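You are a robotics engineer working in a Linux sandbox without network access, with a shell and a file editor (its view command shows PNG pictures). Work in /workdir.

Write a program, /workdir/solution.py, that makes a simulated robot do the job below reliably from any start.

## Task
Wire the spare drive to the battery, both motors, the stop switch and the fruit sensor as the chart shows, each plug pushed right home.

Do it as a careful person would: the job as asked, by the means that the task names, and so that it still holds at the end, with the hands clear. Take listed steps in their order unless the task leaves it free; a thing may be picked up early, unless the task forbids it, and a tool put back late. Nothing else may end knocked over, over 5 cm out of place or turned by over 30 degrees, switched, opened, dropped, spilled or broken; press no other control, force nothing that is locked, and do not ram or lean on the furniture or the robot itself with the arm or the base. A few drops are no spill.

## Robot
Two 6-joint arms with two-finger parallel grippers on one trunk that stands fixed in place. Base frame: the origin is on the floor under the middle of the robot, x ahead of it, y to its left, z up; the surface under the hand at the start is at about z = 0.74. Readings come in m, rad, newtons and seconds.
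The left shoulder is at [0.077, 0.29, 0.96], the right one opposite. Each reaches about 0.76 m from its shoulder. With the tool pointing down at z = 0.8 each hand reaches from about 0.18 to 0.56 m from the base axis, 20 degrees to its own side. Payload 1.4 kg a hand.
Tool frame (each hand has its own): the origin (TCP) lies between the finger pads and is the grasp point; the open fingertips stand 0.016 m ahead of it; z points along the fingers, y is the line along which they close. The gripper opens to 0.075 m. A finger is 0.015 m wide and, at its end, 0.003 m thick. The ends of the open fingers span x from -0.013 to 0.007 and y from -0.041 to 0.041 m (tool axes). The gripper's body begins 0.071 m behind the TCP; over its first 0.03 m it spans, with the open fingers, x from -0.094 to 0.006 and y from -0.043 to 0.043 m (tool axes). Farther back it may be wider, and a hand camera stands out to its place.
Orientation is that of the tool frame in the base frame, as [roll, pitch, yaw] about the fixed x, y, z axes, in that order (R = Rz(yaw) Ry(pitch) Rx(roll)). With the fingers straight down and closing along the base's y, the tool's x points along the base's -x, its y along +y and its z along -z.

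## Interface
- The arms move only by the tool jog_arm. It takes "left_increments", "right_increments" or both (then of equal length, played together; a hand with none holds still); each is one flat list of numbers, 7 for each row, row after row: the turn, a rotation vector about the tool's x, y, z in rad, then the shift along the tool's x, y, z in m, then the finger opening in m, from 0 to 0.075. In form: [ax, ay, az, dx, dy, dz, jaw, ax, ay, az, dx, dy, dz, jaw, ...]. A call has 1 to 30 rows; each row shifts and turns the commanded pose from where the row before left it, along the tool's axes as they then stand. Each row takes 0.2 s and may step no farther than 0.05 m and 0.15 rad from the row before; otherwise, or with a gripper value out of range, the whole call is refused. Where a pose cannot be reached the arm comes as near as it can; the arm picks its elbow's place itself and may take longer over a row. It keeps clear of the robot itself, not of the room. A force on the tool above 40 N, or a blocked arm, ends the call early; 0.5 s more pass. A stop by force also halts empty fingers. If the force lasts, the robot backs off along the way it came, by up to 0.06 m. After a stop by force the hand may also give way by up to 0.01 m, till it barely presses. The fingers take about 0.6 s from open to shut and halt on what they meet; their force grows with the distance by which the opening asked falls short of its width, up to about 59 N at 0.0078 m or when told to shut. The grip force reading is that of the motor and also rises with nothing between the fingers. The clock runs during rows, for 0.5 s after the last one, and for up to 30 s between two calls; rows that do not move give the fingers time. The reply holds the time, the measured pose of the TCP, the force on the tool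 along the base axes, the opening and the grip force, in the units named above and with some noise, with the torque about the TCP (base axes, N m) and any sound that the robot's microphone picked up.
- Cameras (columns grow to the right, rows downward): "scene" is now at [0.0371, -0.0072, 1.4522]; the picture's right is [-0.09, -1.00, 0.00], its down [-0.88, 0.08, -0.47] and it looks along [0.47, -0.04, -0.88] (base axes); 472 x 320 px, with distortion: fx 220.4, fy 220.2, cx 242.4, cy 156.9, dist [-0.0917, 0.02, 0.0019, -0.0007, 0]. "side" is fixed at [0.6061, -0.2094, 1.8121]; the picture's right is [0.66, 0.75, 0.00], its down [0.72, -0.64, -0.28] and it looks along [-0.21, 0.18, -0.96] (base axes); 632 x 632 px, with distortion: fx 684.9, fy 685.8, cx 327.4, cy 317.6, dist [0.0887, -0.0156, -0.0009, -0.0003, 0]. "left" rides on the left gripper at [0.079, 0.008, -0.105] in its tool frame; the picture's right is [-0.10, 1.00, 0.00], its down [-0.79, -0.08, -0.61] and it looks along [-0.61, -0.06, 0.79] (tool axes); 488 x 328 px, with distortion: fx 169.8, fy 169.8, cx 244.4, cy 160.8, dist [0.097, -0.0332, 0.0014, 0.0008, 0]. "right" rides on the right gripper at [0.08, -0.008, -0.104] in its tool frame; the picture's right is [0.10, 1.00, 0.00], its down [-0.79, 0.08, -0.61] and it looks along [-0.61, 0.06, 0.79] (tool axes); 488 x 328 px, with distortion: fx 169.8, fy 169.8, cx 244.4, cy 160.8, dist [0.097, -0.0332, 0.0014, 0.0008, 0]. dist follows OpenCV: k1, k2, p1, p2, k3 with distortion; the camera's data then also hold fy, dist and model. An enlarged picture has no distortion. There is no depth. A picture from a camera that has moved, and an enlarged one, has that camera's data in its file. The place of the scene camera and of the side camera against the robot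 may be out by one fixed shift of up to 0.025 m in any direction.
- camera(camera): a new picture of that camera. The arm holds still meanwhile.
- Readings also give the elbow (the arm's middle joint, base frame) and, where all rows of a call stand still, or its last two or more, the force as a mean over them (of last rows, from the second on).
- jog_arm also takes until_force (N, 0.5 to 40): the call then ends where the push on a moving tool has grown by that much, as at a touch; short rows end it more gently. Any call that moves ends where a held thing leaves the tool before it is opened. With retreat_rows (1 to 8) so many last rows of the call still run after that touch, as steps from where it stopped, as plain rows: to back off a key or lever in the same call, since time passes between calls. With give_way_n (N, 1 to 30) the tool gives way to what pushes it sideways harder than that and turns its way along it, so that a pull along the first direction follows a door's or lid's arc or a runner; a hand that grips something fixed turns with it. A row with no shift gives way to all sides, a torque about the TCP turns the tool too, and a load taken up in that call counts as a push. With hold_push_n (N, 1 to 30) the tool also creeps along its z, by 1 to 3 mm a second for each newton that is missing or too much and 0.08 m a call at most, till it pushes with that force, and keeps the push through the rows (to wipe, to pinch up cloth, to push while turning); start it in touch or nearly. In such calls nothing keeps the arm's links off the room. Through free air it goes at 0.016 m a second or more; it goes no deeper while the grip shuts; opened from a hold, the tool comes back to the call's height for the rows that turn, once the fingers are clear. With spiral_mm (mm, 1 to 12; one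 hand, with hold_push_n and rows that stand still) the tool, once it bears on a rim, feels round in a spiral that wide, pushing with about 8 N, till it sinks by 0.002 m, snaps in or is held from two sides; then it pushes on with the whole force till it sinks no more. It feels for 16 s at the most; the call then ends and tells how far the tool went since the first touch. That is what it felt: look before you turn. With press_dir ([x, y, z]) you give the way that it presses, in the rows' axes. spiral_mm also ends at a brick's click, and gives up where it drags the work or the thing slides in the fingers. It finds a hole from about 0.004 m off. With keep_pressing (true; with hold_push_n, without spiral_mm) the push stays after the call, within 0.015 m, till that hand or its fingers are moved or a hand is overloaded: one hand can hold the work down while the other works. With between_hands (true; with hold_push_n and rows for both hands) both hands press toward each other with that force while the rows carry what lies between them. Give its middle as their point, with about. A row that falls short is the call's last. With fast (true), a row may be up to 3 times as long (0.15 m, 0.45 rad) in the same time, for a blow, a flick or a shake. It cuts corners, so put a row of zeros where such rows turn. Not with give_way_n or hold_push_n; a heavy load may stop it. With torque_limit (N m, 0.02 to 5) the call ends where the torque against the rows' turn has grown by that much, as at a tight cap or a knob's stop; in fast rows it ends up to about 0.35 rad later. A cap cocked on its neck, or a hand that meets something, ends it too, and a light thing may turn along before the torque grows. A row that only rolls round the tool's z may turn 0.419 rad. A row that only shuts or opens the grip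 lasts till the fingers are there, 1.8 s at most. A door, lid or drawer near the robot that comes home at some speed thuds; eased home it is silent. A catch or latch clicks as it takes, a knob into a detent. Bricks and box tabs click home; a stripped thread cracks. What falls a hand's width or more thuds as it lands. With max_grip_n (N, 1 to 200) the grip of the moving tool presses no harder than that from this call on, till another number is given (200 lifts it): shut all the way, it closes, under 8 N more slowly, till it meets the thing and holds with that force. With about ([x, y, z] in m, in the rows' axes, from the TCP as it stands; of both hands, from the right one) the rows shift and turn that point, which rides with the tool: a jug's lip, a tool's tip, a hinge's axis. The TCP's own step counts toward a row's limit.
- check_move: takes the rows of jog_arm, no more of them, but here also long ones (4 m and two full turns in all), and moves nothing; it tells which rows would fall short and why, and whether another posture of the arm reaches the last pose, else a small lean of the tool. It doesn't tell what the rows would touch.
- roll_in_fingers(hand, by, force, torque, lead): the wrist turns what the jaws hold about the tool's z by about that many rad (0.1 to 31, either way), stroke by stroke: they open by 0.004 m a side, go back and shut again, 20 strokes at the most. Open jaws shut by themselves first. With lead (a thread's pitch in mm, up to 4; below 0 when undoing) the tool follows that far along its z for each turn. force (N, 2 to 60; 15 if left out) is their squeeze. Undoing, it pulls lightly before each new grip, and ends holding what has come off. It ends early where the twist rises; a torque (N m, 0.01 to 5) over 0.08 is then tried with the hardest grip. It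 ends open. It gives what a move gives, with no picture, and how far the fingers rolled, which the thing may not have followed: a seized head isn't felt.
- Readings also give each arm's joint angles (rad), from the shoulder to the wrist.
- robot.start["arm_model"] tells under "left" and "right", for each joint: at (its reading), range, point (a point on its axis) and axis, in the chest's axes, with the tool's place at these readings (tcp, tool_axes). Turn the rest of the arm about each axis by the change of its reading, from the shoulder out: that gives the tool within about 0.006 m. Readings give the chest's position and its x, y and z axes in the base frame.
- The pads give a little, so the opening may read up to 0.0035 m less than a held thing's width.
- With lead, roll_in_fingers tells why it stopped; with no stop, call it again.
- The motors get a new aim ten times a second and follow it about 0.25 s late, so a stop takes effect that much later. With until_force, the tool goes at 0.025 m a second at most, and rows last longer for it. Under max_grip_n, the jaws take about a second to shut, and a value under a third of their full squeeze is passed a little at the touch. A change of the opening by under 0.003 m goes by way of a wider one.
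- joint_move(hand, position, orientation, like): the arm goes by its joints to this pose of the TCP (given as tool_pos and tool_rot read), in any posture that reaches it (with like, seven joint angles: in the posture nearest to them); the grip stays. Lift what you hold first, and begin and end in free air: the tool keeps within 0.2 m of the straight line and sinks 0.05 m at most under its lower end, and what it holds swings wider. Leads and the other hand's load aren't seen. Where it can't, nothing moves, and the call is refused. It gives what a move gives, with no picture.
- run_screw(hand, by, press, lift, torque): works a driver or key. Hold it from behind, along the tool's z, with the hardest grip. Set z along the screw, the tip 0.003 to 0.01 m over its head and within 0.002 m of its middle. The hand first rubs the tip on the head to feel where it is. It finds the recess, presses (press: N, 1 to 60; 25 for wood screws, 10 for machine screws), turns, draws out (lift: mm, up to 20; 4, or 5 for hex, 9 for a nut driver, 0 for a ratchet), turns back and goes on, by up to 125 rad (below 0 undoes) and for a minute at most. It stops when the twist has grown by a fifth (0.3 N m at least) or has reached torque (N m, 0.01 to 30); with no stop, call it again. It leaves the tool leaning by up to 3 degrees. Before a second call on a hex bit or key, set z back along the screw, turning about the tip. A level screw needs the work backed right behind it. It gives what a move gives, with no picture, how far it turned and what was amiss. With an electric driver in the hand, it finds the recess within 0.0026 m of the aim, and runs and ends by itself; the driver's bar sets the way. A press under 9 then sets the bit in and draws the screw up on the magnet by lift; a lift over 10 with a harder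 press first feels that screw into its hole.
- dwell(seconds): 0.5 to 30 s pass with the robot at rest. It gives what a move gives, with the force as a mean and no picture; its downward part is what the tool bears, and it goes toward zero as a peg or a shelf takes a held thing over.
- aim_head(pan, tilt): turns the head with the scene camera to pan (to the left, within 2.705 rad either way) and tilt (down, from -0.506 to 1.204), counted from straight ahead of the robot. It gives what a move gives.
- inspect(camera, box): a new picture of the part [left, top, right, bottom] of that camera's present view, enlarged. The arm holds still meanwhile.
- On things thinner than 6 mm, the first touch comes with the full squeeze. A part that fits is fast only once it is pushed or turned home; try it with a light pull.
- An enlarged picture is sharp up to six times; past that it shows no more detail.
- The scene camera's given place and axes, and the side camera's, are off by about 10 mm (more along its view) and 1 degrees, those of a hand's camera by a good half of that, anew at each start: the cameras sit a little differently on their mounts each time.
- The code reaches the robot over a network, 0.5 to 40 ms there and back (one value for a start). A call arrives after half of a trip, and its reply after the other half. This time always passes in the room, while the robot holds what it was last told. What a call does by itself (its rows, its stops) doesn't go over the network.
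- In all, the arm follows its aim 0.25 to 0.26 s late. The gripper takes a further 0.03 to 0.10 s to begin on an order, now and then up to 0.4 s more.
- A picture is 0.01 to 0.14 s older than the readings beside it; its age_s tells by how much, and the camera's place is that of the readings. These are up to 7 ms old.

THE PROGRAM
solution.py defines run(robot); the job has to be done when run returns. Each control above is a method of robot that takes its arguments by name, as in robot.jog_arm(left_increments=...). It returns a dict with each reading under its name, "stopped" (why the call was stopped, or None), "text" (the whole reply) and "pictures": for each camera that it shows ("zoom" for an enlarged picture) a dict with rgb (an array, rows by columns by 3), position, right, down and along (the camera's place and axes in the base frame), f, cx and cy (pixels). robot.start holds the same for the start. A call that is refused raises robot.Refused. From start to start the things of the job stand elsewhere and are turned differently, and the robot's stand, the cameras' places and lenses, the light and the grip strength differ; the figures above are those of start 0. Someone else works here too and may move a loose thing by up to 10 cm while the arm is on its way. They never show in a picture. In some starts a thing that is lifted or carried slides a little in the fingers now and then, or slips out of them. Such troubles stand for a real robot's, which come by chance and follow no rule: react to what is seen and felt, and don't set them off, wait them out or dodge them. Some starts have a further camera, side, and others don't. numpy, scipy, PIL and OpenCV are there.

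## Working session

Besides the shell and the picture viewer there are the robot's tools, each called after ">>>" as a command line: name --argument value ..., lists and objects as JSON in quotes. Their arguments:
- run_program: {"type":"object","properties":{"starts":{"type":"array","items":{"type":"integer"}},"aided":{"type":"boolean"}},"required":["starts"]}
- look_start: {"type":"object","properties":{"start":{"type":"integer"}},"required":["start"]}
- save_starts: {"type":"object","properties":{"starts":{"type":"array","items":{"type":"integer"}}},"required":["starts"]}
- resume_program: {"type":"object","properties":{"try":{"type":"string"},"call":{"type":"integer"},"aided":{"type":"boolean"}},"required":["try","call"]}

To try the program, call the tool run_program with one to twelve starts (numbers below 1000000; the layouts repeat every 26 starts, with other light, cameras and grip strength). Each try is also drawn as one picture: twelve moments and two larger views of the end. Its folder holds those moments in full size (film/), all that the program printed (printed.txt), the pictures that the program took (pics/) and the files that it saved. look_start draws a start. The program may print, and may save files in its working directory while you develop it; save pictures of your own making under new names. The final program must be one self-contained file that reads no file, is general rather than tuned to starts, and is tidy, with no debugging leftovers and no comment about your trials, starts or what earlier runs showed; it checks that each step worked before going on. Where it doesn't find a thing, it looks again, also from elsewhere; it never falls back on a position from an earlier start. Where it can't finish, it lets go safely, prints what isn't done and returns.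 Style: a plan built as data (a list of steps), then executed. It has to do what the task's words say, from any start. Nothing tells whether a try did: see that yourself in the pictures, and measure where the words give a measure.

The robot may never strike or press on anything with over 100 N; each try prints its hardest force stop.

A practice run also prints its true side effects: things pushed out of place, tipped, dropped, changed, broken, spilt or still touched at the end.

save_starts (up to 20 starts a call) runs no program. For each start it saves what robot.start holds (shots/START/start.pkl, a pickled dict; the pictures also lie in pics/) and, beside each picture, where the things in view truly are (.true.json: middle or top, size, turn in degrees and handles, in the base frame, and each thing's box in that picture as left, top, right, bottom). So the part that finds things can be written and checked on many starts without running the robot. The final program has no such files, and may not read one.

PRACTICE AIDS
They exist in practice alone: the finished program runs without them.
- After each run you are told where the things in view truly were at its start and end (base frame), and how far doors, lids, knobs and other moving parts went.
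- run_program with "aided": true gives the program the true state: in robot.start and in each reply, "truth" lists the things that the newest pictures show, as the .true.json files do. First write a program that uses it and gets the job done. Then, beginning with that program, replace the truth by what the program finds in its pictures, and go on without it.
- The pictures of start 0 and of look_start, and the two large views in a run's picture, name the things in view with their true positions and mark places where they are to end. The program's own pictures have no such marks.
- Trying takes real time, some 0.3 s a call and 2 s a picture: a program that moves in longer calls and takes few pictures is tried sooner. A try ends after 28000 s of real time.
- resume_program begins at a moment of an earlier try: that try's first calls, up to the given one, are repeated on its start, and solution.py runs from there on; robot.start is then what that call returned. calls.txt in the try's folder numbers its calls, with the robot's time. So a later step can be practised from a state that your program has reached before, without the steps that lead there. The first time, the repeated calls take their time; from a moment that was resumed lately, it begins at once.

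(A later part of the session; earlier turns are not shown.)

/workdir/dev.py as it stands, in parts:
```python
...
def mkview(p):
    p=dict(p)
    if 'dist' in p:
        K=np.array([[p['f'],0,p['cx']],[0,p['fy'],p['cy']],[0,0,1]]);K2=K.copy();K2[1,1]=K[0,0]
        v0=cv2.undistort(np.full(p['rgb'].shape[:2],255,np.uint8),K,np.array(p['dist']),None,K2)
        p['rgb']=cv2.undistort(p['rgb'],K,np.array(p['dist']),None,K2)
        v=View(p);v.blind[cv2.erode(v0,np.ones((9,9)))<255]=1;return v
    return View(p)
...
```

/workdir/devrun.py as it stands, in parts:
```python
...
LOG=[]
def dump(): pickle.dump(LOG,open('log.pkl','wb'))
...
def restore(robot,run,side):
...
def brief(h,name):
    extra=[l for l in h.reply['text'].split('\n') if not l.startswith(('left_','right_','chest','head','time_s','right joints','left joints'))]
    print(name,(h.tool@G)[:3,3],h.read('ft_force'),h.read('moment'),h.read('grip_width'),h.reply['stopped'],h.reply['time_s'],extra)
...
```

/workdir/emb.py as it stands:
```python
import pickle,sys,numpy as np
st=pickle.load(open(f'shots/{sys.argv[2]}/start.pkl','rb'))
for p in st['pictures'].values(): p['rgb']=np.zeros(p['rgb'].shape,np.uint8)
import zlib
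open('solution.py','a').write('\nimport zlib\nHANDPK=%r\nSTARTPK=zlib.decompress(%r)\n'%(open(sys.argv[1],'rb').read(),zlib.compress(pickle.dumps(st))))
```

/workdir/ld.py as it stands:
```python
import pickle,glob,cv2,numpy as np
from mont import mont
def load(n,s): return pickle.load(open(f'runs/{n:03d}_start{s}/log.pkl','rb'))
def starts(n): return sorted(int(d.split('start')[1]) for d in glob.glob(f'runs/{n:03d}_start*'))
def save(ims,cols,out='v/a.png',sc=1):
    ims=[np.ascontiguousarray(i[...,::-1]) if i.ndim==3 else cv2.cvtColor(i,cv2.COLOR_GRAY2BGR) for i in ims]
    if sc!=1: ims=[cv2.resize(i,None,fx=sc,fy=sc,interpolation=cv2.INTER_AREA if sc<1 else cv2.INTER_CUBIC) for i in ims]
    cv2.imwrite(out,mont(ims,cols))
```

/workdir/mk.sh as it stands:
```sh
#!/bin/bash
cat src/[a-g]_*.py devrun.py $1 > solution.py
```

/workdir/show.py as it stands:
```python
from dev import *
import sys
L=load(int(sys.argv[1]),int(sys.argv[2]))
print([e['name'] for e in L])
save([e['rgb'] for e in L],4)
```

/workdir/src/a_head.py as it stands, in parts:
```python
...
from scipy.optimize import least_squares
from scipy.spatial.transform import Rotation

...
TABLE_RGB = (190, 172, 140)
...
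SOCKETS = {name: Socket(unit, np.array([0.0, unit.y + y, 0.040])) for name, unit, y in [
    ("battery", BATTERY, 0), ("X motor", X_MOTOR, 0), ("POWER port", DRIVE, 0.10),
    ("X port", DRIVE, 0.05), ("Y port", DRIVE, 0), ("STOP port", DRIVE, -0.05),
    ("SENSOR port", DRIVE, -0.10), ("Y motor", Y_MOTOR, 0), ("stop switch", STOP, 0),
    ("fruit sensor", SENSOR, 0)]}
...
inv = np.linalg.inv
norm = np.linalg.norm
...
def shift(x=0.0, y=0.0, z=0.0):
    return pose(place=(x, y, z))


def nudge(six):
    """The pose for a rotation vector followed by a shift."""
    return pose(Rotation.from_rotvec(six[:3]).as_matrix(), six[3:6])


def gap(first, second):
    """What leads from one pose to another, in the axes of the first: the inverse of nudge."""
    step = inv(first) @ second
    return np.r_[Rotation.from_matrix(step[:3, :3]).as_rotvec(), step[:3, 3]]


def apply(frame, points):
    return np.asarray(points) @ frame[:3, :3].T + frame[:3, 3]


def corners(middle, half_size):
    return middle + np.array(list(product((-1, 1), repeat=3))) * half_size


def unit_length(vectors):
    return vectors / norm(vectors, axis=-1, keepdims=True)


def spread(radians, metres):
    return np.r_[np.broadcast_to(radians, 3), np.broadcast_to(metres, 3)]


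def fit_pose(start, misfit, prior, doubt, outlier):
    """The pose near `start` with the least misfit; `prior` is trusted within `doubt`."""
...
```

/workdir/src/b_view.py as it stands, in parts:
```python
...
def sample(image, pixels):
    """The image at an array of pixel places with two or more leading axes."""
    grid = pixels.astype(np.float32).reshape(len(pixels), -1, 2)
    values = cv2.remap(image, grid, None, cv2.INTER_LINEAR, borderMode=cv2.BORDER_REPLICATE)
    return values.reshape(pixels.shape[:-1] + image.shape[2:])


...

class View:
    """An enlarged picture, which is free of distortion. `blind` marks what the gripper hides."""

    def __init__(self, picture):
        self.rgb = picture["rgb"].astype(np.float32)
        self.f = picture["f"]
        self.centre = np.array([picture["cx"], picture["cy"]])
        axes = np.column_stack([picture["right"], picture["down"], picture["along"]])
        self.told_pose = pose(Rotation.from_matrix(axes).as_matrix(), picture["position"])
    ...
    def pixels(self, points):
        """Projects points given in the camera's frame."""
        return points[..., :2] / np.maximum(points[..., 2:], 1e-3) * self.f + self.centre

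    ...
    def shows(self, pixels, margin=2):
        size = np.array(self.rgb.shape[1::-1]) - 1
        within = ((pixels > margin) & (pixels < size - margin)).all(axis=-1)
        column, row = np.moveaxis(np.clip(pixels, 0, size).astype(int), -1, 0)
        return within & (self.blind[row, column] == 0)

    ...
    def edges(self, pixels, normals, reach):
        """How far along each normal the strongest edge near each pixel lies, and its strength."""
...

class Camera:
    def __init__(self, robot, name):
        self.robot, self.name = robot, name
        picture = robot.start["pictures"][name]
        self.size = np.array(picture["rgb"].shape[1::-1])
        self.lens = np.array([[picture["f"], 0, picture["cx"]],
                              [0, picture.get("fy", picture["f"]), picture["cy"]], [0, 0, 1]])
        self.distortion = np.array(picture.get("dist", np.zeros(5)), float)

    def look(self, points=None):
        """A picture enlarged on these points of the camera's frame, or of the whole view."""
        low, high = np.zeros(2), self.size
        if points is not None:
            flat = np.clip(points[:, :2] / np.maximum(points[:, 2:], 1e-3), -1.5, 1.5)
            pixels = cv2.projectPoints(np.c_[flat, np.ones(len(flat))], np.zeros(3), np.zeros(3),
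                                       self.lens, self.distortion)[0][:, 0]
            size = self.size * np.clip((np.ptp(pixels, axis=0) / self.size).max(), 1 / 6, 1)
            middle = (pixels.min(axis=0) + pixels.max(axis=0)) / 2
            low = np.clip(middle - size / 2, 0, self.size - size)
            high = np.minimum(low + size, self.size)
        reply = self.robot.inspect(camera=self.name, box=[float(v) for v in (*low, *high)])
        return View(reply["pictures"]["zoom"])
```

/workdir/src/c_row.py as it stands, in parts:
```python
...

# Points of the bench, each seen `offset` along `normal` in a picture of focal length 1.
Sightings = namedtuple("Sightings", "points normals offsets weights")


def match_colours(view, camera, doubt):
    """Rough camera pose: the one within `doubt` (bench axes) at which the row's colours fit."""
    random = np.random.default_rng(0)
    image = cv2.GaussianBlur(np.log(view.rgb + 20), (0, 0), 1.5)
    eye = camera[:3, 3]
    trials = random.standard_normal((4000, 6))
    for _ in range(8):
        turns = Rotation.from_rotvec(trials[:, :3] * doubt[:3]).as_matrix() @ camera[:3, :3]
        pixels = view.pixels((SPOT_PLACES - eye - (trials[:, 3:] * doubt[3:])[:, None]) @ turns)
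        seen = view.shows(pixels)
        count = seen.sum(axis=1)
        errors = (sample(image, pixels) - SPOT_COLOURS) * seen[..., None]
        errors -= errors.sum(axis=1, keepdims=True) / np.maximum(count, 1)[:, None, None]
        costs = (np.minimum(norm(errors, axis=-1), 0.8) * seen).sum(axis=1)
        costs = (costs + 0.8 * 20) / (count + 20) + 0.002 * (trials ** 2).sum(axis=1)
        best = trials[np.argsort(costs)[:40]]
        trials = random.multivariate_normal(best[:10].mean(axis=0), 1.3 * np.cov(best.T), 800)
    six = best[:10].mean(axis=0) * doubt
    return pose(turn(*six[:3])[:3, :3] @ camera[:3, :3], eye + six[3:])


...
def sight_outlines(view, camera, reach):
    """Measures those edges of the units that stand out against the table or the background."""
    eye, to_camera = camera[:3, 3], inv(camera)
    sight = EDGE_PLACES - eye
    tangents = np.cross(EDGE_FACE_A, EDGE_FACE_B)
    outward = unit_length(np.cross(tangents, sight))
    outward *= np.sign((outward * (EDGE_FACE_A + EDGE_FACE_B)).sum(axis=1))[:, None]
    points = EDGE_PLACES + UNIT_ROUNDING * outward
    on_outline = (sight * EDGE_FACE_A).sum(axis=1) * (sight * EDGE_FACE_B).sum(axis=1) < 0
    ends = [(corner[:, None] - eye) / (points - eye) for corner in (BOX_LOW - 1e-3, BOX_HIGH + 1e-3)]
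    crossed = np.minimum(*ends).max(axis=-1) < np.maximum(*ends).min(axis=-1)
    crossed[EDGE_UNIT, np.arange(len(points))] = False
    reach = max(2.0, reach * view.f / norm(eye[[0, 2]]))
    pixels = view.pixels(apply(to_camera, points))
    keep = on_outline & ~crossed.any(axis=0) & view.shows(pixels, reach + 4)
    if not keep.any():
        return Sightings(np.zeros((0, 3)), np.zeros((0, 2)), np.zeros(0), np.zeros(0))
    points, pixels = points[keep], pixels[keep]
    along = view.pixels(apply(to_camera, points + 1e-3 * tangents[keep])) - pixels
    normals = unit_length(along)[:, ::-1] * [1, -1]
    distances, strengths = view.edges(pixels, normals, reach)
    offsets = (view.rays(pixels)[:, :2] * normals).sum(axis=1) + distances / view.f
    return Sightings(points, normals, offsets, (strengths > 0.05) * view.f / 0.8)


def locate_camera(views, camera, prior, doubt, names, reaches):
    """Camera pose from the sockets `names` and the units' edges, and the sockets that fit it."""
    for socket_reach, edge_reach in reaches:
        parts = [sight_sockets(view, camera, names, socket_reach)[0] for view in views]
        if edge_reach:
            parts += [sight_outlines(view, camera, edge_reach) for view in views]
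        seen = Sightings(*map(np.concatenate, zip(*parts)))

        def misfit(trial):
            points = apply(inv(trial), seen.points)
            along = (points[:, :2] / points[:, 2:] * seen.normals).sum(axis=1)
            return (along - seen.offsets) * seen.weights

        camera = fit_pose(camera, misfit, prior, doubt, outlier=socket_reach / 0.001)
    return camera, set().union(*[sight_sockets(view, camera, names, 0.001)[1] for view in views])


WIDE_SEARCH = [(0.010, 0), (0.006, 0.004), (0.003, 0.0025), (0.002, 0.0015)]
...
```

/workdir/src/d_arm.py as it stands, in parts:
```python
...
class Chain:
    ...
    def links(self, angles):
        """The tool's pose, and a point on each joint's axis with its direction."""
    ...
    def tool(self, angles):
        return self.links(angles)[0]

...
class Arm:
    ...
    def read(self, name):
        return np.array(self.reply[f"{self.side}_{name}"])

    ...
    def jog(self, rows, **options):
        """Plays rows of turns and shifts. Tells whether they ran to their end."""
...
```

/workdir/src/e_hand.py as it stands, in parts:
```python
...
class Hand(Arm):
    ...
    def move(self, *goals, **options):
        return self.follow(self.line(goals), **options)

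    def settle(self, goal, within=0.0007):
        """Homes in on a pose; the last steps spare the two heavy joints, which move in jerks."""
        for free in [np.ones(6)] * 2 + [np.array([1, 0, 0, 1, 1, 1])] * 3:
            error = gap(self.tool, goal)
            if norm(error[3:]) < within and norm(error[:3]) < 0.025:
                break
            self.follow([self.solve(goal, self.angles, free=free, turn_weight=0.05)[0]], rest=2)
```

>>> resume_program --try "runs/010_start0" --call 95

```text
start 0: the program ran to its end; ended at 121 s after 32 calls; force stops 0; side effects: none; picture: runs/013_start0/film.png
truly, at the start (base frame, m): red lead middle [0.282, 0.125, 0.743]; red plug middle [0.293, 0.357, 0.748], turned 135.0 degrees; red plug middle [0.271, -0.108, 0.748], turned 51.0 degrees; blue lead middle [0.432, -0.202, 0.743]; blue plug middle [0.451, 0.03, 0.748], turned 39.0 degrees; blue plug middle [0.414, -0.434, 0.748], turned 119.0 degrees; yellow lead middle [0.285, -0.085, 0.743]; yellow plug middle [0.304, 0.147, 0.748], turned 105.0 degrees; yellow plug middle [0.266, -0.317, 0.748], turned 143.0 degrees; white lead middle [0.363, -0.215, 0.743]; white plug middle [0.366, 0.018, 0.748], turned 82.0 degrees; white plug middle [0.36, -0.448, 0.748], turned 51.0 degrees; green lead middle [0.422, 0.232, 0.743]; green plug middle [0.439, 0.465, 0.748], turned 60.0 degrees; green plug middle [0.404, 0.0, 0.748], turned 64.0 degrees
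truly, at the end (base frame, m): red lead middle [0.317, 0.177, 0.743]; red plug middle [0.461, 0.336, 0.748], turned -71.0 degrees; red plug middle [0.271, -0.044, 0.748], turned 80.0 degrees; blue lead middle [0.432, -0.202, 0.743]; blue plug middle [0.451, 0.03, 0.748], turned 39.0 degrees; blue plug middle [0.414, -0.434, 0.748], turned 119.0 degrees; yellow lead middle [0.285, -0.085, 0.743]; yellow plug middle [0.304, 0.147, 0.748], turned -1.0 degrees; yellow plug middle [0.266, -0.317, 0.748], turned 120.0 degrees; white lead middle [0.363, -0.215, 0.743]; white plug middle [0.366, 0.018, 0.748], turned 82.0 degrees; white plug middle [0.36, -0.448, 0.748], turned 51.0 degrees; green lead middle [0.422, 0.232, 0.743]; green plug middle [0.439, 0.465, 0.748], turned 64.0 degrees; green plug middle [0.404, 0.0, 0.748], turned 68.0 degrees
start [-0.0345  0.3214  0.0396] [ 1.2  0.3 -1. ] [ 0.01 -0.02 -0.03] 0.015 None 85.0 []
ready [-0.028   0.3212  0.0399] [-0.7  0.2 -1.5] [0.02 0.06 0.  ] 0.015 None 89.2 []
   seen 2 [-0.0281  0.3214  0.0395] [-0.3 -0.1  0.3]
spiral [-0.0223  0.3171  0.0493] [ -8.4   1.2 -10.8] [ 0.14  0.01 -0.04] 0.015 None 107.5 ['the left tool went since the first touch: [0.0005, -0.0004, 0.0057]']
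   seen 2 [-0.0243  0.3194  0.0475] [-2.  12.5  1.4]
6 [-0.0221  0.3159  0.052 ] [-11.1   1.1  -4.4] [ 0.04 -0.12 -0.01] 0.015 None 111.2 []
   seen 2 [-0.0245  0.3184  0.0506] [-2.3 13.8  1.6]
12 [-0.022   0.3149  0.0569] [-18.4   0.1   0.6] [ 0.04 -0.43 -0.04] 0.015 None 114.8 []
   seen 2 [-0.0249  0.3175  0.0563] [-2.8 16.6  2. ]
20 [-0.0252  0.3152  0.0596] [-25.8   0.7   5.5] [-0.05 -0.7  -0.13] 0.015 None 118.5 []
   seen 3 [-0.0288  0.3174  0.0593] [-3.1 23.1  1.8]
open [-0.0257  0.3221  0.0595] [-24.3   2.4   5. ] [-0.19 -0.7  -0.19] 0.0298 None 120.0 []
   seen 3 [-0.0292  0.3251  0.0593] [-2.3 23.3  2.3]
   seen 3 [-0.013   0.3201  0.0772] [-3.3 13.9  0.9]
```

```bash
cd /workdir && python3 show.py 13 0
```

```text
[0, 1, 6, 12, 20, 'open', 'away']
```

View /workdir/v/a.png

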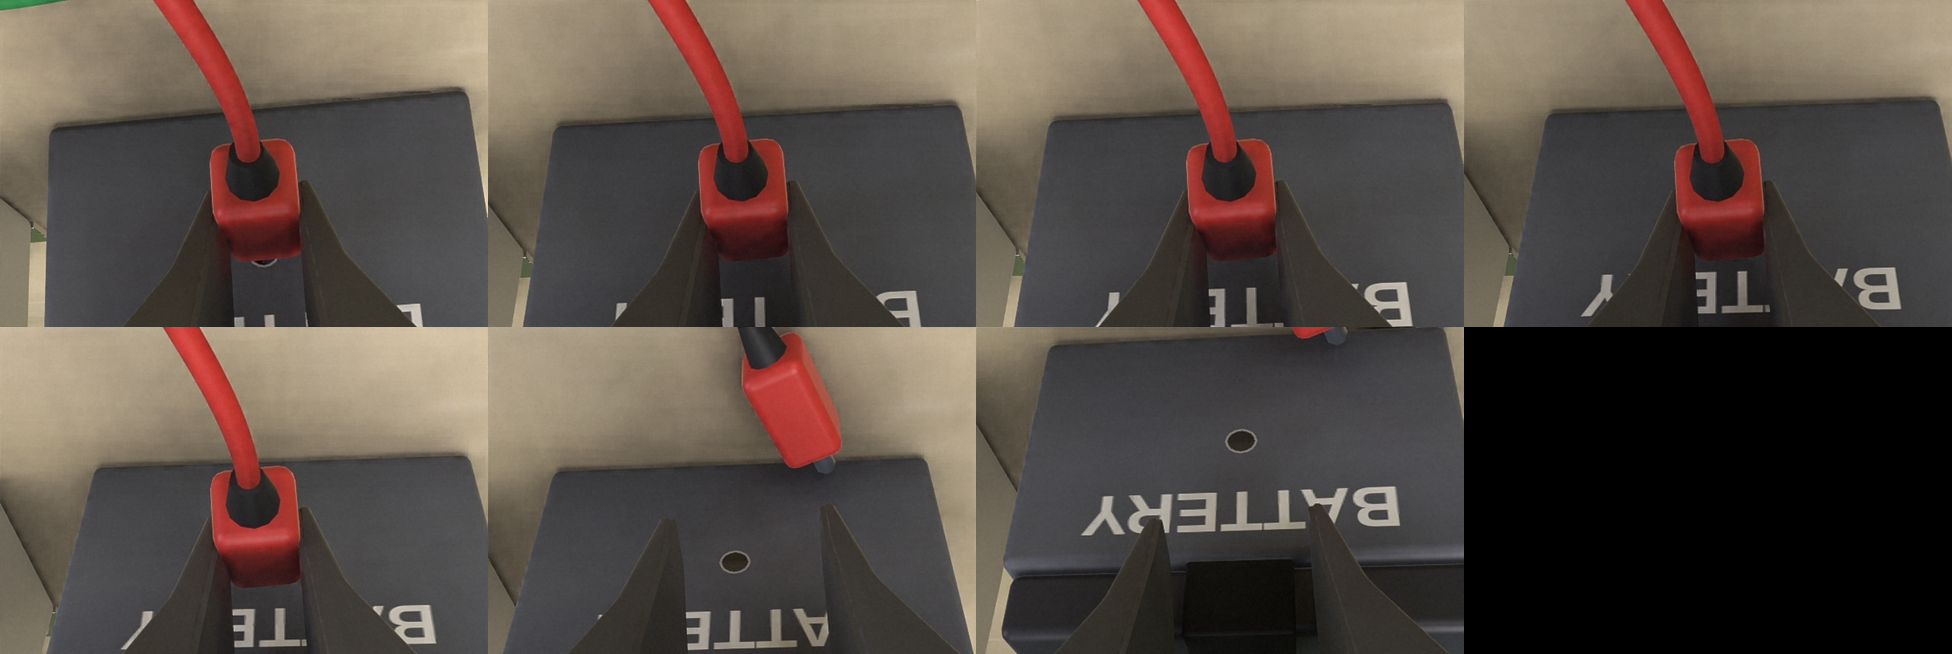

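```bash
cd /workdir && cat > exp8.py <<'E'
def run(robot):
    h=restore(robot,10,'left')
    S=shift(*SOCKETS['battery'].place)
    g=S@shift(-.027,0.015,0)@inv(G);h.move(g);h.settle(g)
    q0=h.angles.copy();c=q0+h.lead;rng=np.random.default_rng(0)
    K=np.array([80,80,80,10,10,10.])
    D=[]
    for i in range(40):
        t,p,a=h.chain.links(q0);tip=apply(t@G,[.025,0,0])
        F=np.array([min(i,12)*1.0,0,0])
        c2=q0+np.cross(a,tip-p)@F/K+rng.normal(size=6)*[.006,.008,.008,.015,.015,.03]
        h.jog([gap(h.chain.tool(c),h.chain.tool(c2))]+[np.zeros(6)]*5);c=c2
        t,p,a=h.chain.links(h.angles)
        tau=-(np.cross(a,t[:3,3]-p)@h.read('ft_force')+a@h.read('moment'))
        D.append(np.r_[c-h.angles,tau])
        if i%4==0: brief(h,i);print('    ',np.degrees(gap(np.eye(4),h.tool@G)[:3]).round(1))
    D=np.array(D)
    for j in range(6):
        k=np.polyfit(D[:,j],D[:,6+j],1);print(j,k,np.std(np.polyval(k,D[:,j])-D[:,6+j]),np.ptp(D[:,j]))
    LOG.append(D);dump()
E
./mk.sh exp8.py; python3 emb.py runs/010_start0/hand.pkl 0
```

```text
(no output)
```

>>> resume_program --try "runs/010_start0" --call 95

```text
start 0: the program ran to its end; ended at 161 s after 47 calls; force stops 0; side effects: red lead a is still touched; picture: runs/014_start0/film.png
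truly, at the start (base frame, m): red lead middle [0.282, 0.125, 0.743]; red plug middle [0.293, 0.357, 0.748], turned 135.0 degrees; red plug middle [0.271, -0.108, 0.748], turned 51.0 degrees; blue lead middle [0.432, -0.202, 0.743]; blue plug middle [0.451, 0.03, 0.748], turned 39.0 degrees; blue plug middle [0.414, -0.434, 0.748], turned 119.0 degrees; yellow lead middle [0.285, -0.085, 0.743]; yellow plug middle [0.304, 0.147, 0.748], turned 105.0 degrees; yellow plug middle [0.266, -0.317, 0.748], turned 143.0 degrees; white lead middle [0.363, -0.215, 0.743]; white plug middle [0.366, 0.018, 0.748], turned 82.0 degrees; white plug middle [0.36, -0.448, 0.748], turned 51.0 degrees; green lead middle [0.422, 0.232, 0.743]; green plug middle [0.439, 0.465, 0.748], turned 60.0 degrees; green plug middle [0.404, 0.0, 0.748], turned 64.0 degrees
truly, at the end (base frame, m): red lead middle [0.32, 0.187, 0.75]; red plug middle [0.46, 0.334, 0.776], turned -59.0 degrees; red plug middle [0.27, -0.034, 0.748], turned 146.0 degrees; blue lead middle [0.432, -0.202, 0.743]; blue plug middle [0.451, 0.03, 0.748], turned 39.0 degrees; blue plug middle [0.414, -0.434, 0.748], turned 119.0 degrees; yellow lead middle [0.285, -0.085, 0.743]; yellow plug middle [0.304, 0.147, 0.748], turned 47.0 degrees; yellow plug middle [0.266, -0.317, 0.748], turned 120.0 degrees; white lead middle [0.363, -0.215, 0.743]; white plug middle [0.366, 0.018, 0.748], turned 82.0 degrees; white plug middle [0.36, -0.448, 0.748], turned 51.0 degrees; green lead middle [0.422, 0.232, 0.743]; green plug middle [0.439, 0.465, 0.748], turned 60.0 degrees; green plug middle [0.404, 0.0, 0.748], turned 64.0 degrees
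0 [-0.0262  0.3344  0.0392] [ 1.3  0.3 -0.1] [0.05 0.04 0.04] 0.015 None 93.2 []
     [-0.5 -0.7  0.2]
4 [-0.0244  0.3325  0.0401] [-4.7  0.2 -0.7] [0.01 0.09 0.02] 0.015 None 100.1 []
     [-0.5 -1.1 -0. ]
8 [-0.0234  0.3316  0.0407] [-7.4  0.6  1. ] [0.02 0.19 0.  ] 0.015 None 107.0 []
     [-1.1 -1.3  1.1]
12 [-0.0252  0.3311  0.0396] [-1.5  0.8  0.2] [-0.01  0.08  0.03] 0.015 None 114.3 ['stops so far: 1']
     [-1.2 -0.9  0.4]
16 [-0.0248  0.3302  0.0393] [-6.4  0.4  0.6] [-0.02  0.   -0.01] 0.015 None 121.2 ['stops so far: 1']
     [-2.1 -0.9  1.3]
20 [-0.025   0.331   0.0389] [-3.4  0.2  0.9] [-0.04  0.01  0.02] 0.015 None 128.1 ['stops so far: 1']
     [-0.6 -0.8 -1.2]
24 [-0.025   0.3301  0.0392] [-6.3 -0.3 -0.7] [ 0.02 -0.04 -0.02] 0.015 None 135.0 ['stops so far: 1']
     [-1.7 -0.7  0.4]
28 [-0.0253  0.331   0.0383] [-2.9 -0.1  0.6] [-0.01  0.04  0.  ] 0.015 None 141.8 ['stops so far: 1']
     [-0.9 -0.6 -0.4]
32 [-0.0254  0.3308  0.0385] [-3.5  1.2 -0.5] [0.04 0.   0.02] 0.015 None 148.7 ['stops so far: 1']
     [-0.3 -0.5 -2.1]
36 [-0.0253  0.3331  0.0376] [-3.5 -0.9 -0.8] [-0.02 -0.05  0.02] 0.015 None 155.6 ['stops so far: 1']
     [ 0.8 -0.3 -3.1]
0 [37.0462 -0.0024] 0.19679681456251494 0.022071729606623833
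1 [ 0.2145 -0.4878] 0.4520943304715649 0.050521589005064926
2 [14.4802 -0.7728] 0.7114048972261039 0.07935525029354462
3 [ 0.6184 -0.6493] 0.39013181562750937 0.305343084413187
4 [ 2.6352 -0.027 ] 0.10811955211786367 0.04732230310890495
5 [ 3.8945 -0.008 ] 0.03575346663258796 0.02708583039179734
```

```bash
cd /workdir && python3 -c "
from dev import *
D=load(14,0)[0]
print((D[:14]*([1e3]*6+[1]*6)).round(2))
for R in (D[:10],D[12:]):
  for j in range(6):
    k=np.polyfit(R[:,j],R[:,6+j],1);print(j,k,np.std(np.polyval(k,R[:,j])-R[:,6+j]).round(3),np.ptp(R[:,j]).round(3))
"; sed -n 108,118p runs/014_start0/calls.txt; ls runs/014_start0; grep -i stop -r runs/014_start0/*.txt | head
```

```text
[[   1.5    -0.88    5.8    -1.59   -1.88    7.7     0.11    0.15    0.48    0.23   -0.1     0.01]
 [   3.76    5.21   -9.28  -42.92   -4.17   -1.35    0.24   -0.72   -1.18   -0.61   -0.1     0.05]
 [ -10.82   -5.93  -19.17  -55.16   -5.36   -8.47   -0.59   -0.53   -1.03   -0.55    0.24   -0.12]
 [  -0.12    1.5   -16.78  -44.03   -8.64    4.62   -0.02   -0.63   -1.12   -0.6    -0.     -0.03]
 [   3.36   -7.95  -26.02  -98.84   -6.23    1.46    0.26   -1.14   -2.2    -1.16   -0.12    0.01]
 [  -2.65  -11.86  -26.56  -99.68    0.03    4.08    0.02   -1.02   -1.86   -1.01   -0.04    0.  ]
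 [   1.21  -12.62  -24.33 -107.88  -19.17   14.73    0.1    -1.     -1.65   -0.88   -0.06    0.02]
 [   7.04   -8.82  -34.39 -152.23    9.16    7.12    0.22   -1.     -2.43   -1.33   -0.06    0.05]
 [   8.44   -7.01  -37.3  -188.99  -11.34   -9.71    0.48   -1.03   -2.91   -1.61   -0.21    0.06]
 [  -1.83  -14.6   -45.1  -179.52  -20.07   -9.16    0.2    -1.4    -3.12   -1.66   -0.08   -0.02]
 [   3.28  -31.28  -39.88 -226.62    0.85    3.93    0.24    0.13    0.23    0.12   -0.12    0.02]
 [  10.65  -15.29  -52.61 -274.66   -6.02    8.46    0.45   -0.19   -1.28   -0.72   -0.15    0.06]
 [   7.88  -32.03  -48.33 -283.52  -16.94   11.65    0.4    -0.24   -0.61   -0.36   -0.17    0.01]
 [   4.03  -13.12  -61.32 -272.04   -7.69   -6.28   -0.16    0.2    -0.92   -0.52    0.1    -0.08]]
0 [47.2212  0.0558] 0.107 0.019
1 [43.5071 -0.5582] 0.308 0.02
2 [70.569  -0.0565] 0.239 0.051
3 [ 8.7463 -0.0681] 0.155 0.187
4 [ 1.5623 -0.0418] 0.111 0.029
5 [ 2.0589 -0.0002] 0.047 0.024
0 [33.0335 -0.0193] 0.216 0.017
1 [35.8934  0.6682] 0.297 0.032
2 [65.8993  2.4077] 0.343 0.03
3 [5.6151 0.7498] 0.269 0.075
4 [ 2.8762 -0.0158] 0.107 0.047
5 [ 4.2646 -0.0124] 0.029 0.024
108 101.8 s jog_arm
109 103.5 s jog_arm
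110 105.2 s jog_arm
111 107.0 s jog_arm
112 108.7 s jog_arm
113 110.9 s jog_arm
114 112.6 s jog_arm
115 114.3 s jog_arm
116 116.0 s jog_arm
117 117.8 s jog_arm
118 119.5 s jog_arm
calls.txt
film
film.png
log.pkl
pics
printed.txt
solution.py
runs/014_start0/printed.txt:12 [-0.0252  0.3311  0.0396] [-1.5  0.8  0.2] [-0.01  0.08  0.03] 0.015 None 114.3 ['stops so far: 1']
runs/014_start0/printed.txt:16 [-0.0248  0.3302  0.0393] [-6.4  0.4  0.6] [-0.02  0.   -0.01] 0.015 None 121.2 ['stops so far: 1']
runs/014_start0/printed.txt:20 [-0.025   0.331   0.0389] [-3.4  0.2  0.9] [-0.04  0.01  0.02] 0.015 None 128.1 ['stops so far: 1']
runs/014_start0/printed.txt:24 [-0.025   0.3301  0.0392] [-6.3 -0.3 -0.7] [ 0.02 -0.04 -0.02] 0.015 None 135.0 ['stops so far: 1']
runs/014_start0/printed.txt:28 [-0.0253  0.331   0.0383] [-2.9 -0.1  0.6] [-0.01  0.04  0.  ] 0.015 None 141.8 ['stops so far: 1']
runs/014_start0/printed.txt:32 [-0.0254  0.3308  0.0385] [-3.5  1.2 -0.5] [0.04 0.   0.02] 0.015 None 148.7 ['stops so far: 1']
runs/014_start0/printed.txt:36 [-0.0253  0.3331  0.0376] [-3.5 -0.9 -0.8] [-0.02 -0.05  0.02] 0.015 None 155.6 ['stops so far: 1']
```

```bash
cd /workdir && cat > q.py <<'E'
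from dev import *
import json
ims=[]
for s in starts(6):
    L=load(6,s)
    w=mkview([e for e in L if e['name']=='wide'][0]['pic'])
    T0=shift(-.53,0,-.74)@w.told_pose
    T=match_colours(w,T0,np.array([.005,.005,.02,.04,.07,.01]))
    vs=[View(e['pic']) for e in L if e['name']=='row']
    T,n=locate_camera(vs,T,T0,spread(.03,1),SOCKETS,WIDE_SEARCH)
    v=[View(e['pic']) for e in L if e['name']=='leads'][1]
    X,Y=np.meshgrid(np.arange(0,-.26,-.001),np.arange(.2,-.2,-.001),indexing='ij')
    im=sample(v.rgb,v.pixels(apply(inv(T),np.dstack([X,Y,X*0+.008]))))
    ims.append(im.astype(np.uint8));print(s,np.median(im[20:200,50:350].reshape(-1,3),axis=0))
save(ims,3,sc=1.6)
E
python3 q.py
```

```text
0 [161.0117 149.9272 128.1846]
3 [233.6172 209.7021 168.6445]
5 [208.4678 186.4619 144.8018]
12 [179.0278 154.5    120.2109]
14 [175.7666 157.3203 123.1567]
17 [196.2812 147.8135 104.9375]
```

View /workdir/v/a.png

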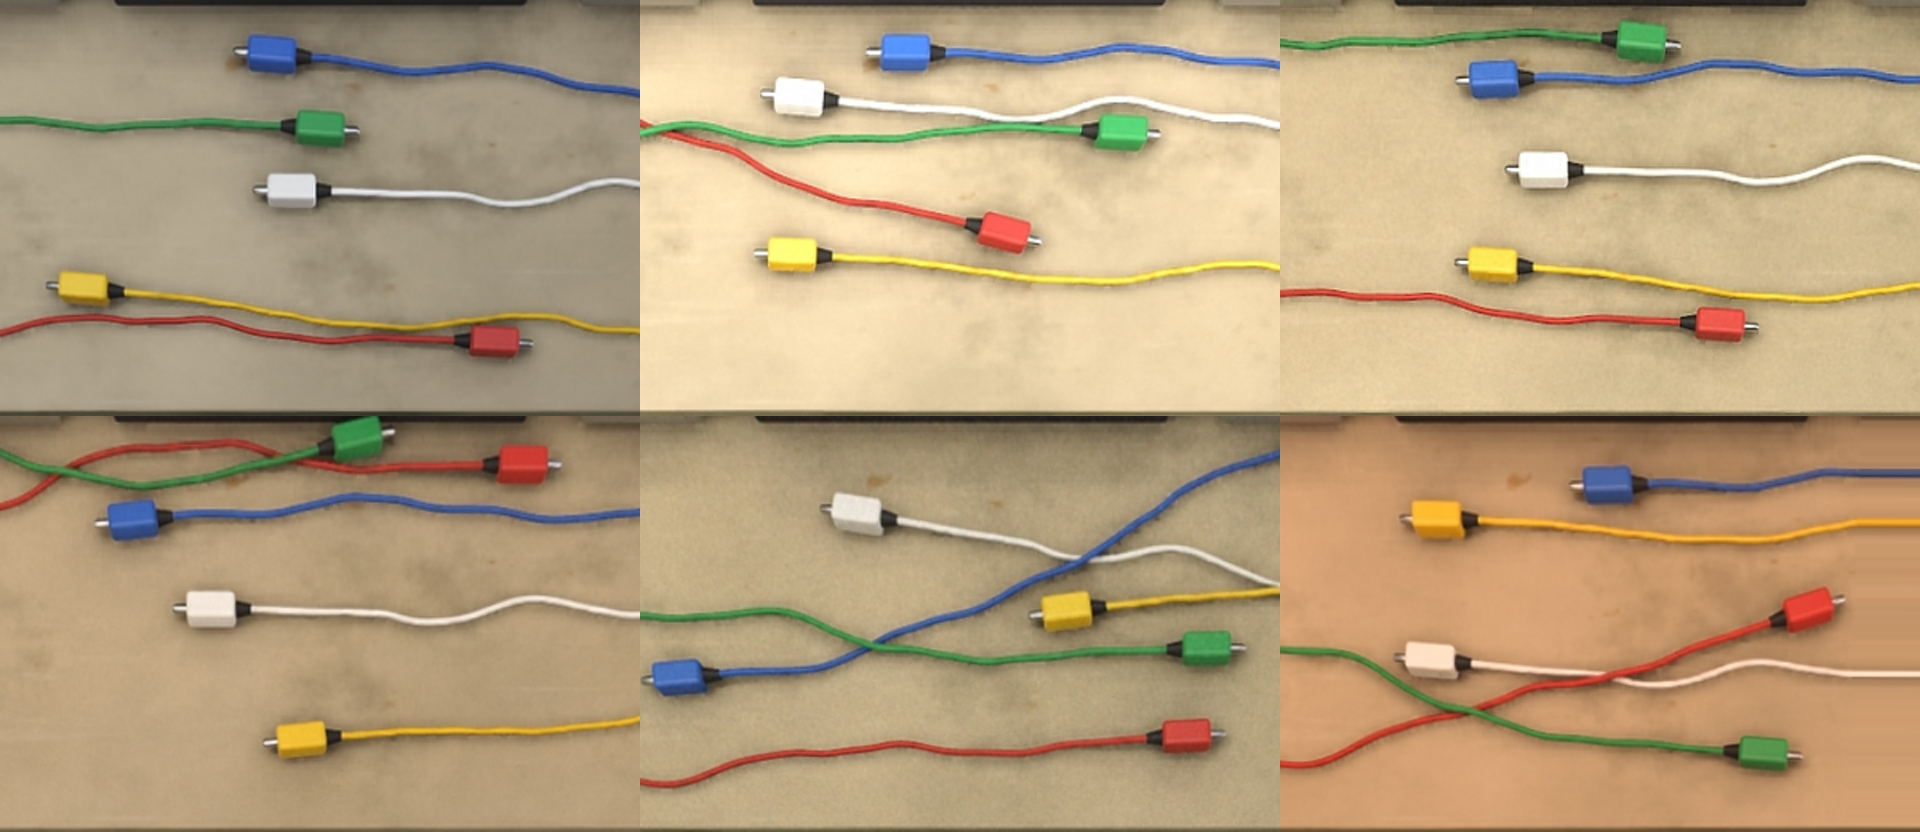

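```bash
cd /workdir && python3 - <<'E'
import cv2,numpy as np
im=cv2.imread('v/a.png')[...,::-1].astype(float)
P={'red':[(495,340),(1003,230),(1720,323),(523,462),(1186,734),(1808,607)],'blue':[(272,52),(905,50),(1493,77),(133,518),(678,676),(1608,483)],'yellow':[(83,286),(792,253),(1493,262),(302,738),(1066,608),(1437,518)],'white':[(292,188),(799,95),(1543,168),(211,607),(857,512),(1431,658)],'green':[(320,126),(1122,130),(1641,40),(357,437),(1206,647),(1763,751)],'boot':[(462,341),(974,224),(1688,323),(491,465),(1153,737),(1778,620)]}
T=np.array([[161,150,128],[234,210,169],[208,186,145],[179,154,120],[176,157,123],[196,148,105]])
for k,v in P.items():
    print(k,[tuple((im[y-2:y+3,x-2:x+3].mean((0,1))/t*[190,172,140]).round().astype(int).tolist()) for (x,y),t in zip(v,T)])
E
```

```text
red [(213, 81, 75), (206, 78, 71), (219, 83, 74), (218, 68, 59), (218, 83, 74), (224, 79, 70)]
blue [(73, 115, 205), (70, 121, 209), (75, 117, 204), (68, 113, 209), (80, 124, 212), (78, 121, 218)]
yellow [(266, 226, 83), (207, 208, 103), (231, 215, 85), (256, 214, 62), (255, 220, 78), (245, 219, 69)]
white [(262, 255, 246), (206, 208, 211), (231, 235, 244), (258, 257, 254), (255, 251, 247), (247, 262, 263)]
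green [(76, 173, 100), (73, 178, 101), (74, 164, 92), (61, 161, 86), (79, 172, 100), (84, 173, 102)]
boot [(48, 47, 46), (64, 61, 58), (54, 52, 49), (57, 53, 52), (65, 61, 59), (59, 56, 54)]
```

```bash
cd /workdir && python3 - <<'E'
s=open('src/c_row.py').read()
old=s[s.index("    keep = on_outline & ~crossed"):s.index("def locate_camera")]
new='''    keep = on_outline & ~crossed.any(axis=0)
    return view.sight_edges(inv(camera), points[keep], tangents[keep], reach / norm(eye[[0, 2]]))


'''
s=s.replace(old,new)
s=s.replace('''    reach = max(2.0, reach * view.f / norm(eye[[0, 2]]))
    pixels = view.pixels(apply(to_camera, points))
''','').replace("eye, to_camera = camera[:3, 3], inv(camera)","eye = camera[:3, 3]")
old=s[s.index("\n        def misfit(trial):"):s.index("    return camera, set()")]
s=s.replace(old,'''        camera = fit_pose(camera, lambda trial: seen.misfit(inv(trial)), prior, doubt,
                          outlier=socket_reach / 0.001)
''')
s=s.replace('''
# Points of the bench, each seen `offset` along `normal` in a picture of focal length 1.
Sightings = namedtuple("Sightings", "points normals offsets weights")
''','')
open('src/c_row.py','w').write(s)
s=open('src/b_view.py').read()
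s=s.replace('''class View:''','''class Sightings(namedtuple("Sightings", "points normals offsets weights")):
    """Points of a thing, each seen `offset` along `normal` in a picture of focal length 1."""

    def misfit(self, to_camera):
        points = apply(to_camera, self.points)
        along = (points[:, :2] / points[:, 2:] * self.normals).sum(axis=1)
        return (along - self.offsets) * self.weights


class View:''')
s=s.replace('''

class Camera:''','''
    def sight_edges(self, to_camera, points, tangents, reach):
        """Measures a thing's edges near where they are expected; `reach` is an angle."""
        reach = max(2.0, reach * self.f)
        pixels = self.pixels(apply(to_camera, points))
        along = self.pixels(apply(to_camera, points + 1e-4 * tangents)) - pixels
        keep = self.shows(pixels, reach + 4)
        if not keep.any():
            return Sightings(np.zeros((0, 3)), np.zeros((0, 2)), np.zeros(0), np.zeros(0))
        normals = unit_length(along[keep])[:, ::-1] * [1, -1]
        distances, strengths = self.edges(pixels[keep], normals, reach)
        offsets = (self.rays(pixels[keep])[:, :2] * normals).sum(axis=1) + distances / self.f
        return Sightings(points[keep], normals, offsets, (strengths > 0.05) * self.f / 0.8)


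class Camera:''')
open('src/b_view.py','w').write(s)
E
cat > src/c_splug.py <<'E'

# ---------------------------------------------------------------- finding plugs

PLUG_HALF = np.array([0.015, 0.008, 0.008])
PLUG_ROUNDING = 0.002
PIN_TIP = 0.025
BOOT_RINGS = [(-0.015, 0.005), (-0.025, 0.003)]  # the black cone behind the body: x, radius

# How things look, matt and with a sheen, where the table looks like TABLE_RGB.
PALETTE = {
    "red": [(200, 35, 30), (218, 79, 70)],
    "blue": [(30, 85, 195), (74, 118, 209)],
    "yellow": [(240, 190, 15), (255, 220, 72)],
    "white": [(256, 255, 252)],
    "green": [(25, 145, 65), (75, 171, 97)],
    "black": [(60, 58, 58)],
    "table": [TABLE_RGB],
}


class Colours:
    """Tells the colours of the palette apart in one camera, whose tint is read off the table."""

    def __init__(self, view, camera):
        spots = np.stack(np.meshgrid(np.arange(-0.22, -0.03, 0.004), np.arange(-0.4, 0.4, 0.004),
                                     [0.0]), axis=-1)[:, :, 0]
        pixels = view.pixels(apply(inv(camera), spots))
        tint = np.median(sample(view.rgb, pixels)[view.shows(pixels)], axis=0) / TABLE_RGB
        cube = self.features(np.array(list(product(range(2, 256, 4), repeat=3)), np.float32))
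        distances = []
        for name, looks in PALETTE.items():
            shades = np.geomspace(0.4 if name == "white" else 0.3, 1.25, 9)[:, None, None]
            looks = self.features(np.minimum(shades * looks * tint, 255).reshape(-1, 3))
            distances.append(cdist(cube, looks, "sqeuclidean").min(axis=1))
        self.shares = dict(zip(PALETTE, softmax(-np.array(distances, np.float32) / 0.01, axis=0)))

    @staticmethod
    def features(rgb):
        return np.log(rgb + 25) @ [[0.25, 0.71, 0.41], [0.25, -0.71, 0.41], [0.25, 0, -0.82]]

    def maps(self, rgb, *names):
        """For each name, how surely each pixel has that colour."""
        cells = (cv2.GaussianBlur(rgb, (0, 0), 0.8) / 4).astype(int) @ [64 * 64, 64, 1]
        return [self.shares[name][cells] for name in names]


def outline(points, eye, rounding):
    """Points along the outline of the rounded hull of `points`, their tangents and normals."""
    sight = unit_length(points.mean(axis=0) - eye)
    plane = np.linalg.svd(sight[None])[2][1:]
    flat = (points - eye) @ plane.T / ((points - eye) @ sight)[:, None]
    hull = points[cv2.convexHull(flat.astype(np.float32), returnPoints=False).ravel()]
    places, tangents = [], []
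    for first, last in zip(hull, np.roll(hull, -1, axis=0)):
        count = int(norm(np.cross(last - first, sight)) / 0.0012) + 1
        places += [first + (last - first) * (step + 0.5) / count for step in range(count)]
        tangents += [unit_length(last - first)] * count
    normals = unit_length(np.cross(tangents, places - eye))
    normals *= np.sign((normals * (places - points.mean(axis=0))).sum(axis=1))[:, None]
    return places + rounding * normals, np.array(tangents), normals


def plug_outlines(eye):
    """The outlines of a plug's body and boot seen from `eye`, less where the cable crosses."""
    angles = np.linspace(0, 2 * np.pi, 20, endpoint=False)
    rings = np.array([(x, r * np.cos(a), r * np.sin(a)) for x, r in BOOT_RINGS for a in angles])
    body = outline(corners(np.zeros(3), PLUG_HALF - PLUG_ROUNDING), eye, PLUG_ROUNDING)
    boot = outline(rings, eye, 0)
    rays = unit_length(body[0] - eye)
    cable = np.outer(np.arange(-0.045, -0.014, 0.002), [1, 0, 0]) - eye
    clear = norm(np.cross(rays[:, None], cable), axis=-1).min(axis=1) > 0.0045
    return [part[clear] for part in body], [part[boot[0][:, 0] > -0.023] for part in boot]


def search_plug(view, maps, to_camera, doubt):
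    """The pose within `doubt` at which a plug's shape covers its colour best, and how well."""
    (edge, _, outward), _ = plug_outlines(inv(to_camera)[:3, 3])
    body = np.r_[edge - 0.0015 * outward, edge - 0.004 * outward]
    boot = corners(np.array([-0.020, 0, 0]), [0.0025, 0.0015, 0.0015])
    colour, black = maps
    terms = [(body, colour, 0.8), (edge + 0.0015 * outward, colour, -0.6), (boot, black, 0.2)]
    random = np.random.default_rng(0)
    trials = random.standard_normal((1500, 6))
    for _ in range(7):
        turns = to_camera[:3, :3] @ Rotation.from_rotvec(trials[:, :3] * doubt[:3]).as_matrix()
        places = apply(to_camera, trials[:, 3:] * doubt[3:])[:, None]
        scores = sum(weight * sample(image, view.pixels(points @ turns.transpose(0, 2, 1) + places))
                     .mean(axis=1) for points, image, weight in terms)
        order = np.argsort(0.004 * (trials ** 2).sum(axis=1) - scores)[:30]
        best, score = trials[order], scores[order[0]]
        trials = random.multivariate_normal(best[:10].mean(axis=0), 1.3 * np.cov(best.T), 400)
    return to_camera @ nudge(best[:10].mean(axis=0) * doubt), score


def fit_plug(view, to_camera, prior, doubt):
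    """The plug's pose in the camera's frame from its edges, and the share of them that fit."""
    for reach in (0.0015, 0.001, 0.0006):
        points, tangents, _ = map(np.concatenate, zip(*plug_outlines(inv(to_camera)[:3, 3])))
        seen = view.sight_edges(to_camera, points, tangents, reach / norm(to_camera[:3, 3]))
        seen = seen._replace(weights=seen.weights / 2)
        to_camera = fit_pose(to_camera, seen.misfit, prior, doubt, outlier=reach / 0.0006)
    return to_camera, np.sum((abs(seen.misfit(to_camera)) < 1) & (seen.weights > 0)) / len(points)
E
sed -i 's/^from scipy.spatial.transform import Rotation/from scipy.spatial.distance import cdist\nfrom scipy.spatial.transform import Rotation\nfrom scipy.special import softmax/' src/a_head.py
cat >> dev.py <<'E'
def ev(e):
    v=View.__new__(View);v.rgb=e['rgb'].astype(np.float32);v.f=e['f'];v.centre=e['centre'];v.blind=e['blind']*0;v.told_pose=e['told'];return v
def drawplug(v,P,im=None,col=(255,0,255),k=2):
    if im is None: im=cv2.resize(v.rgb.astype(np.uint8),None,fx=k,fy=k,interpolation=cv2.INTER_CUBIC)
    for part in plug_outlines(inv(P)[:3,3]):
        for p in v.pixels(apply(P,part[0])): cv2.circle(im,tuple(int(round((a+.5)*k-.5)) for a in p),1,col,-1)
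    return im
def crop(im,v,P,k=2,r=150):
    c=(v.pixels(P[:3,3])*k).astype(int);im=np.pad(im,((r,r),(r,r),(0,0)));c=np.clip(c,0,np.array(im.shape[1::-1])-2*r)
    return im[c[1]:c[1]+2*r,c[0]:c[0]+2*r]
def six(P): g=gap(np.eye(4),P);return np.r_[np.degrees(g[:3]),g[3:]*1e3].round(1)
E
cat > t4.py <<'E'
from dev import *
L=load(10,0);e=L[0];t=time.time()
col=Colours(ev(e),e['tool']@e['mount']);print(time.time()-t)
ims=[]
for e in L:
    if not e['name'].endswith('z'):continue
    v=ev(e);C=e['tool']@e['mount'];g=inv(C)@e['P'];t=time.time()
    m=col.maps(v.rgb,'red','black')
    d=np.array([.05,.05,.1,.008,.008,.003])
    P,sc=search_plug(v,m,g,d);t1=time.time()
    P2,sh=fit_plug(v,P,g,d*3)
    print(e['name'],round(sc,2),round(sh,2),six(inv(g)@P),six(inv(g)@P2),round(t1-t,2),round(time.time()-t1,2))
    ims.append(crop(drawplug(v,P2),v,P2,r=170))
ims+=[cv2.resize((x*255).astype(np.uint8),(340,340)) for x in m]
save(ims,5)
E
python3 t4.py
```

```text
0.35063862800598145
hoverz 0.96 1.0 [ 0.7  1.8  0.1  2.1 10.4 -0.3] [ 0.5 -1.   0.1  7.5 10.9 -6.5] 0.03 0.02
nearz 0.96 1.0 [0.8 3.1 2.5 0.9 9.9 0.1] [ 0.8 -0.6  0.   6.3 10.2 -4.7] 0.02 0.02
atz 0.95 0.91 [ 3.3  4.  -0.5  0.8 10.   0.2] [-1.6 -0.3 -2.2  4.6  8.7 -2.5] 0.02 0.03
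shutz 0.96 1.0 [-0.2  3.2  1.   0.4  2.   0.6] [-0.6 -0.3  1.3  5.4  1.5 -2.6] 0.02 0.02
liftedz 0.96 0.98 [0.2 3.2 0.6 1.  0.5 0.2] [-0.  -0.1  0.8  4.2 -0.2 -2.4] 0.02 0.02
farz 0.96 0.62 [ 1.5  3.6 -0.7  0.3  0.2  0.5] [ 0.6  6.9 -0.   3.3 -0.2 -0.8] 0.02 0.04
midz 0.96 0.96 [0.8 3.2 0.8 0.5 0.5 0.3] [ 1.   0.3  0.4  3.7 -0.2 -2.3] 0.02 0.03
closez 0.95 0.65 [ 0.   3.5 -0.8 -0.   0.4  0.6] [ 0.6  7.1 -1.   2.3 -0.3 -0.4] 0.02 0.03
```

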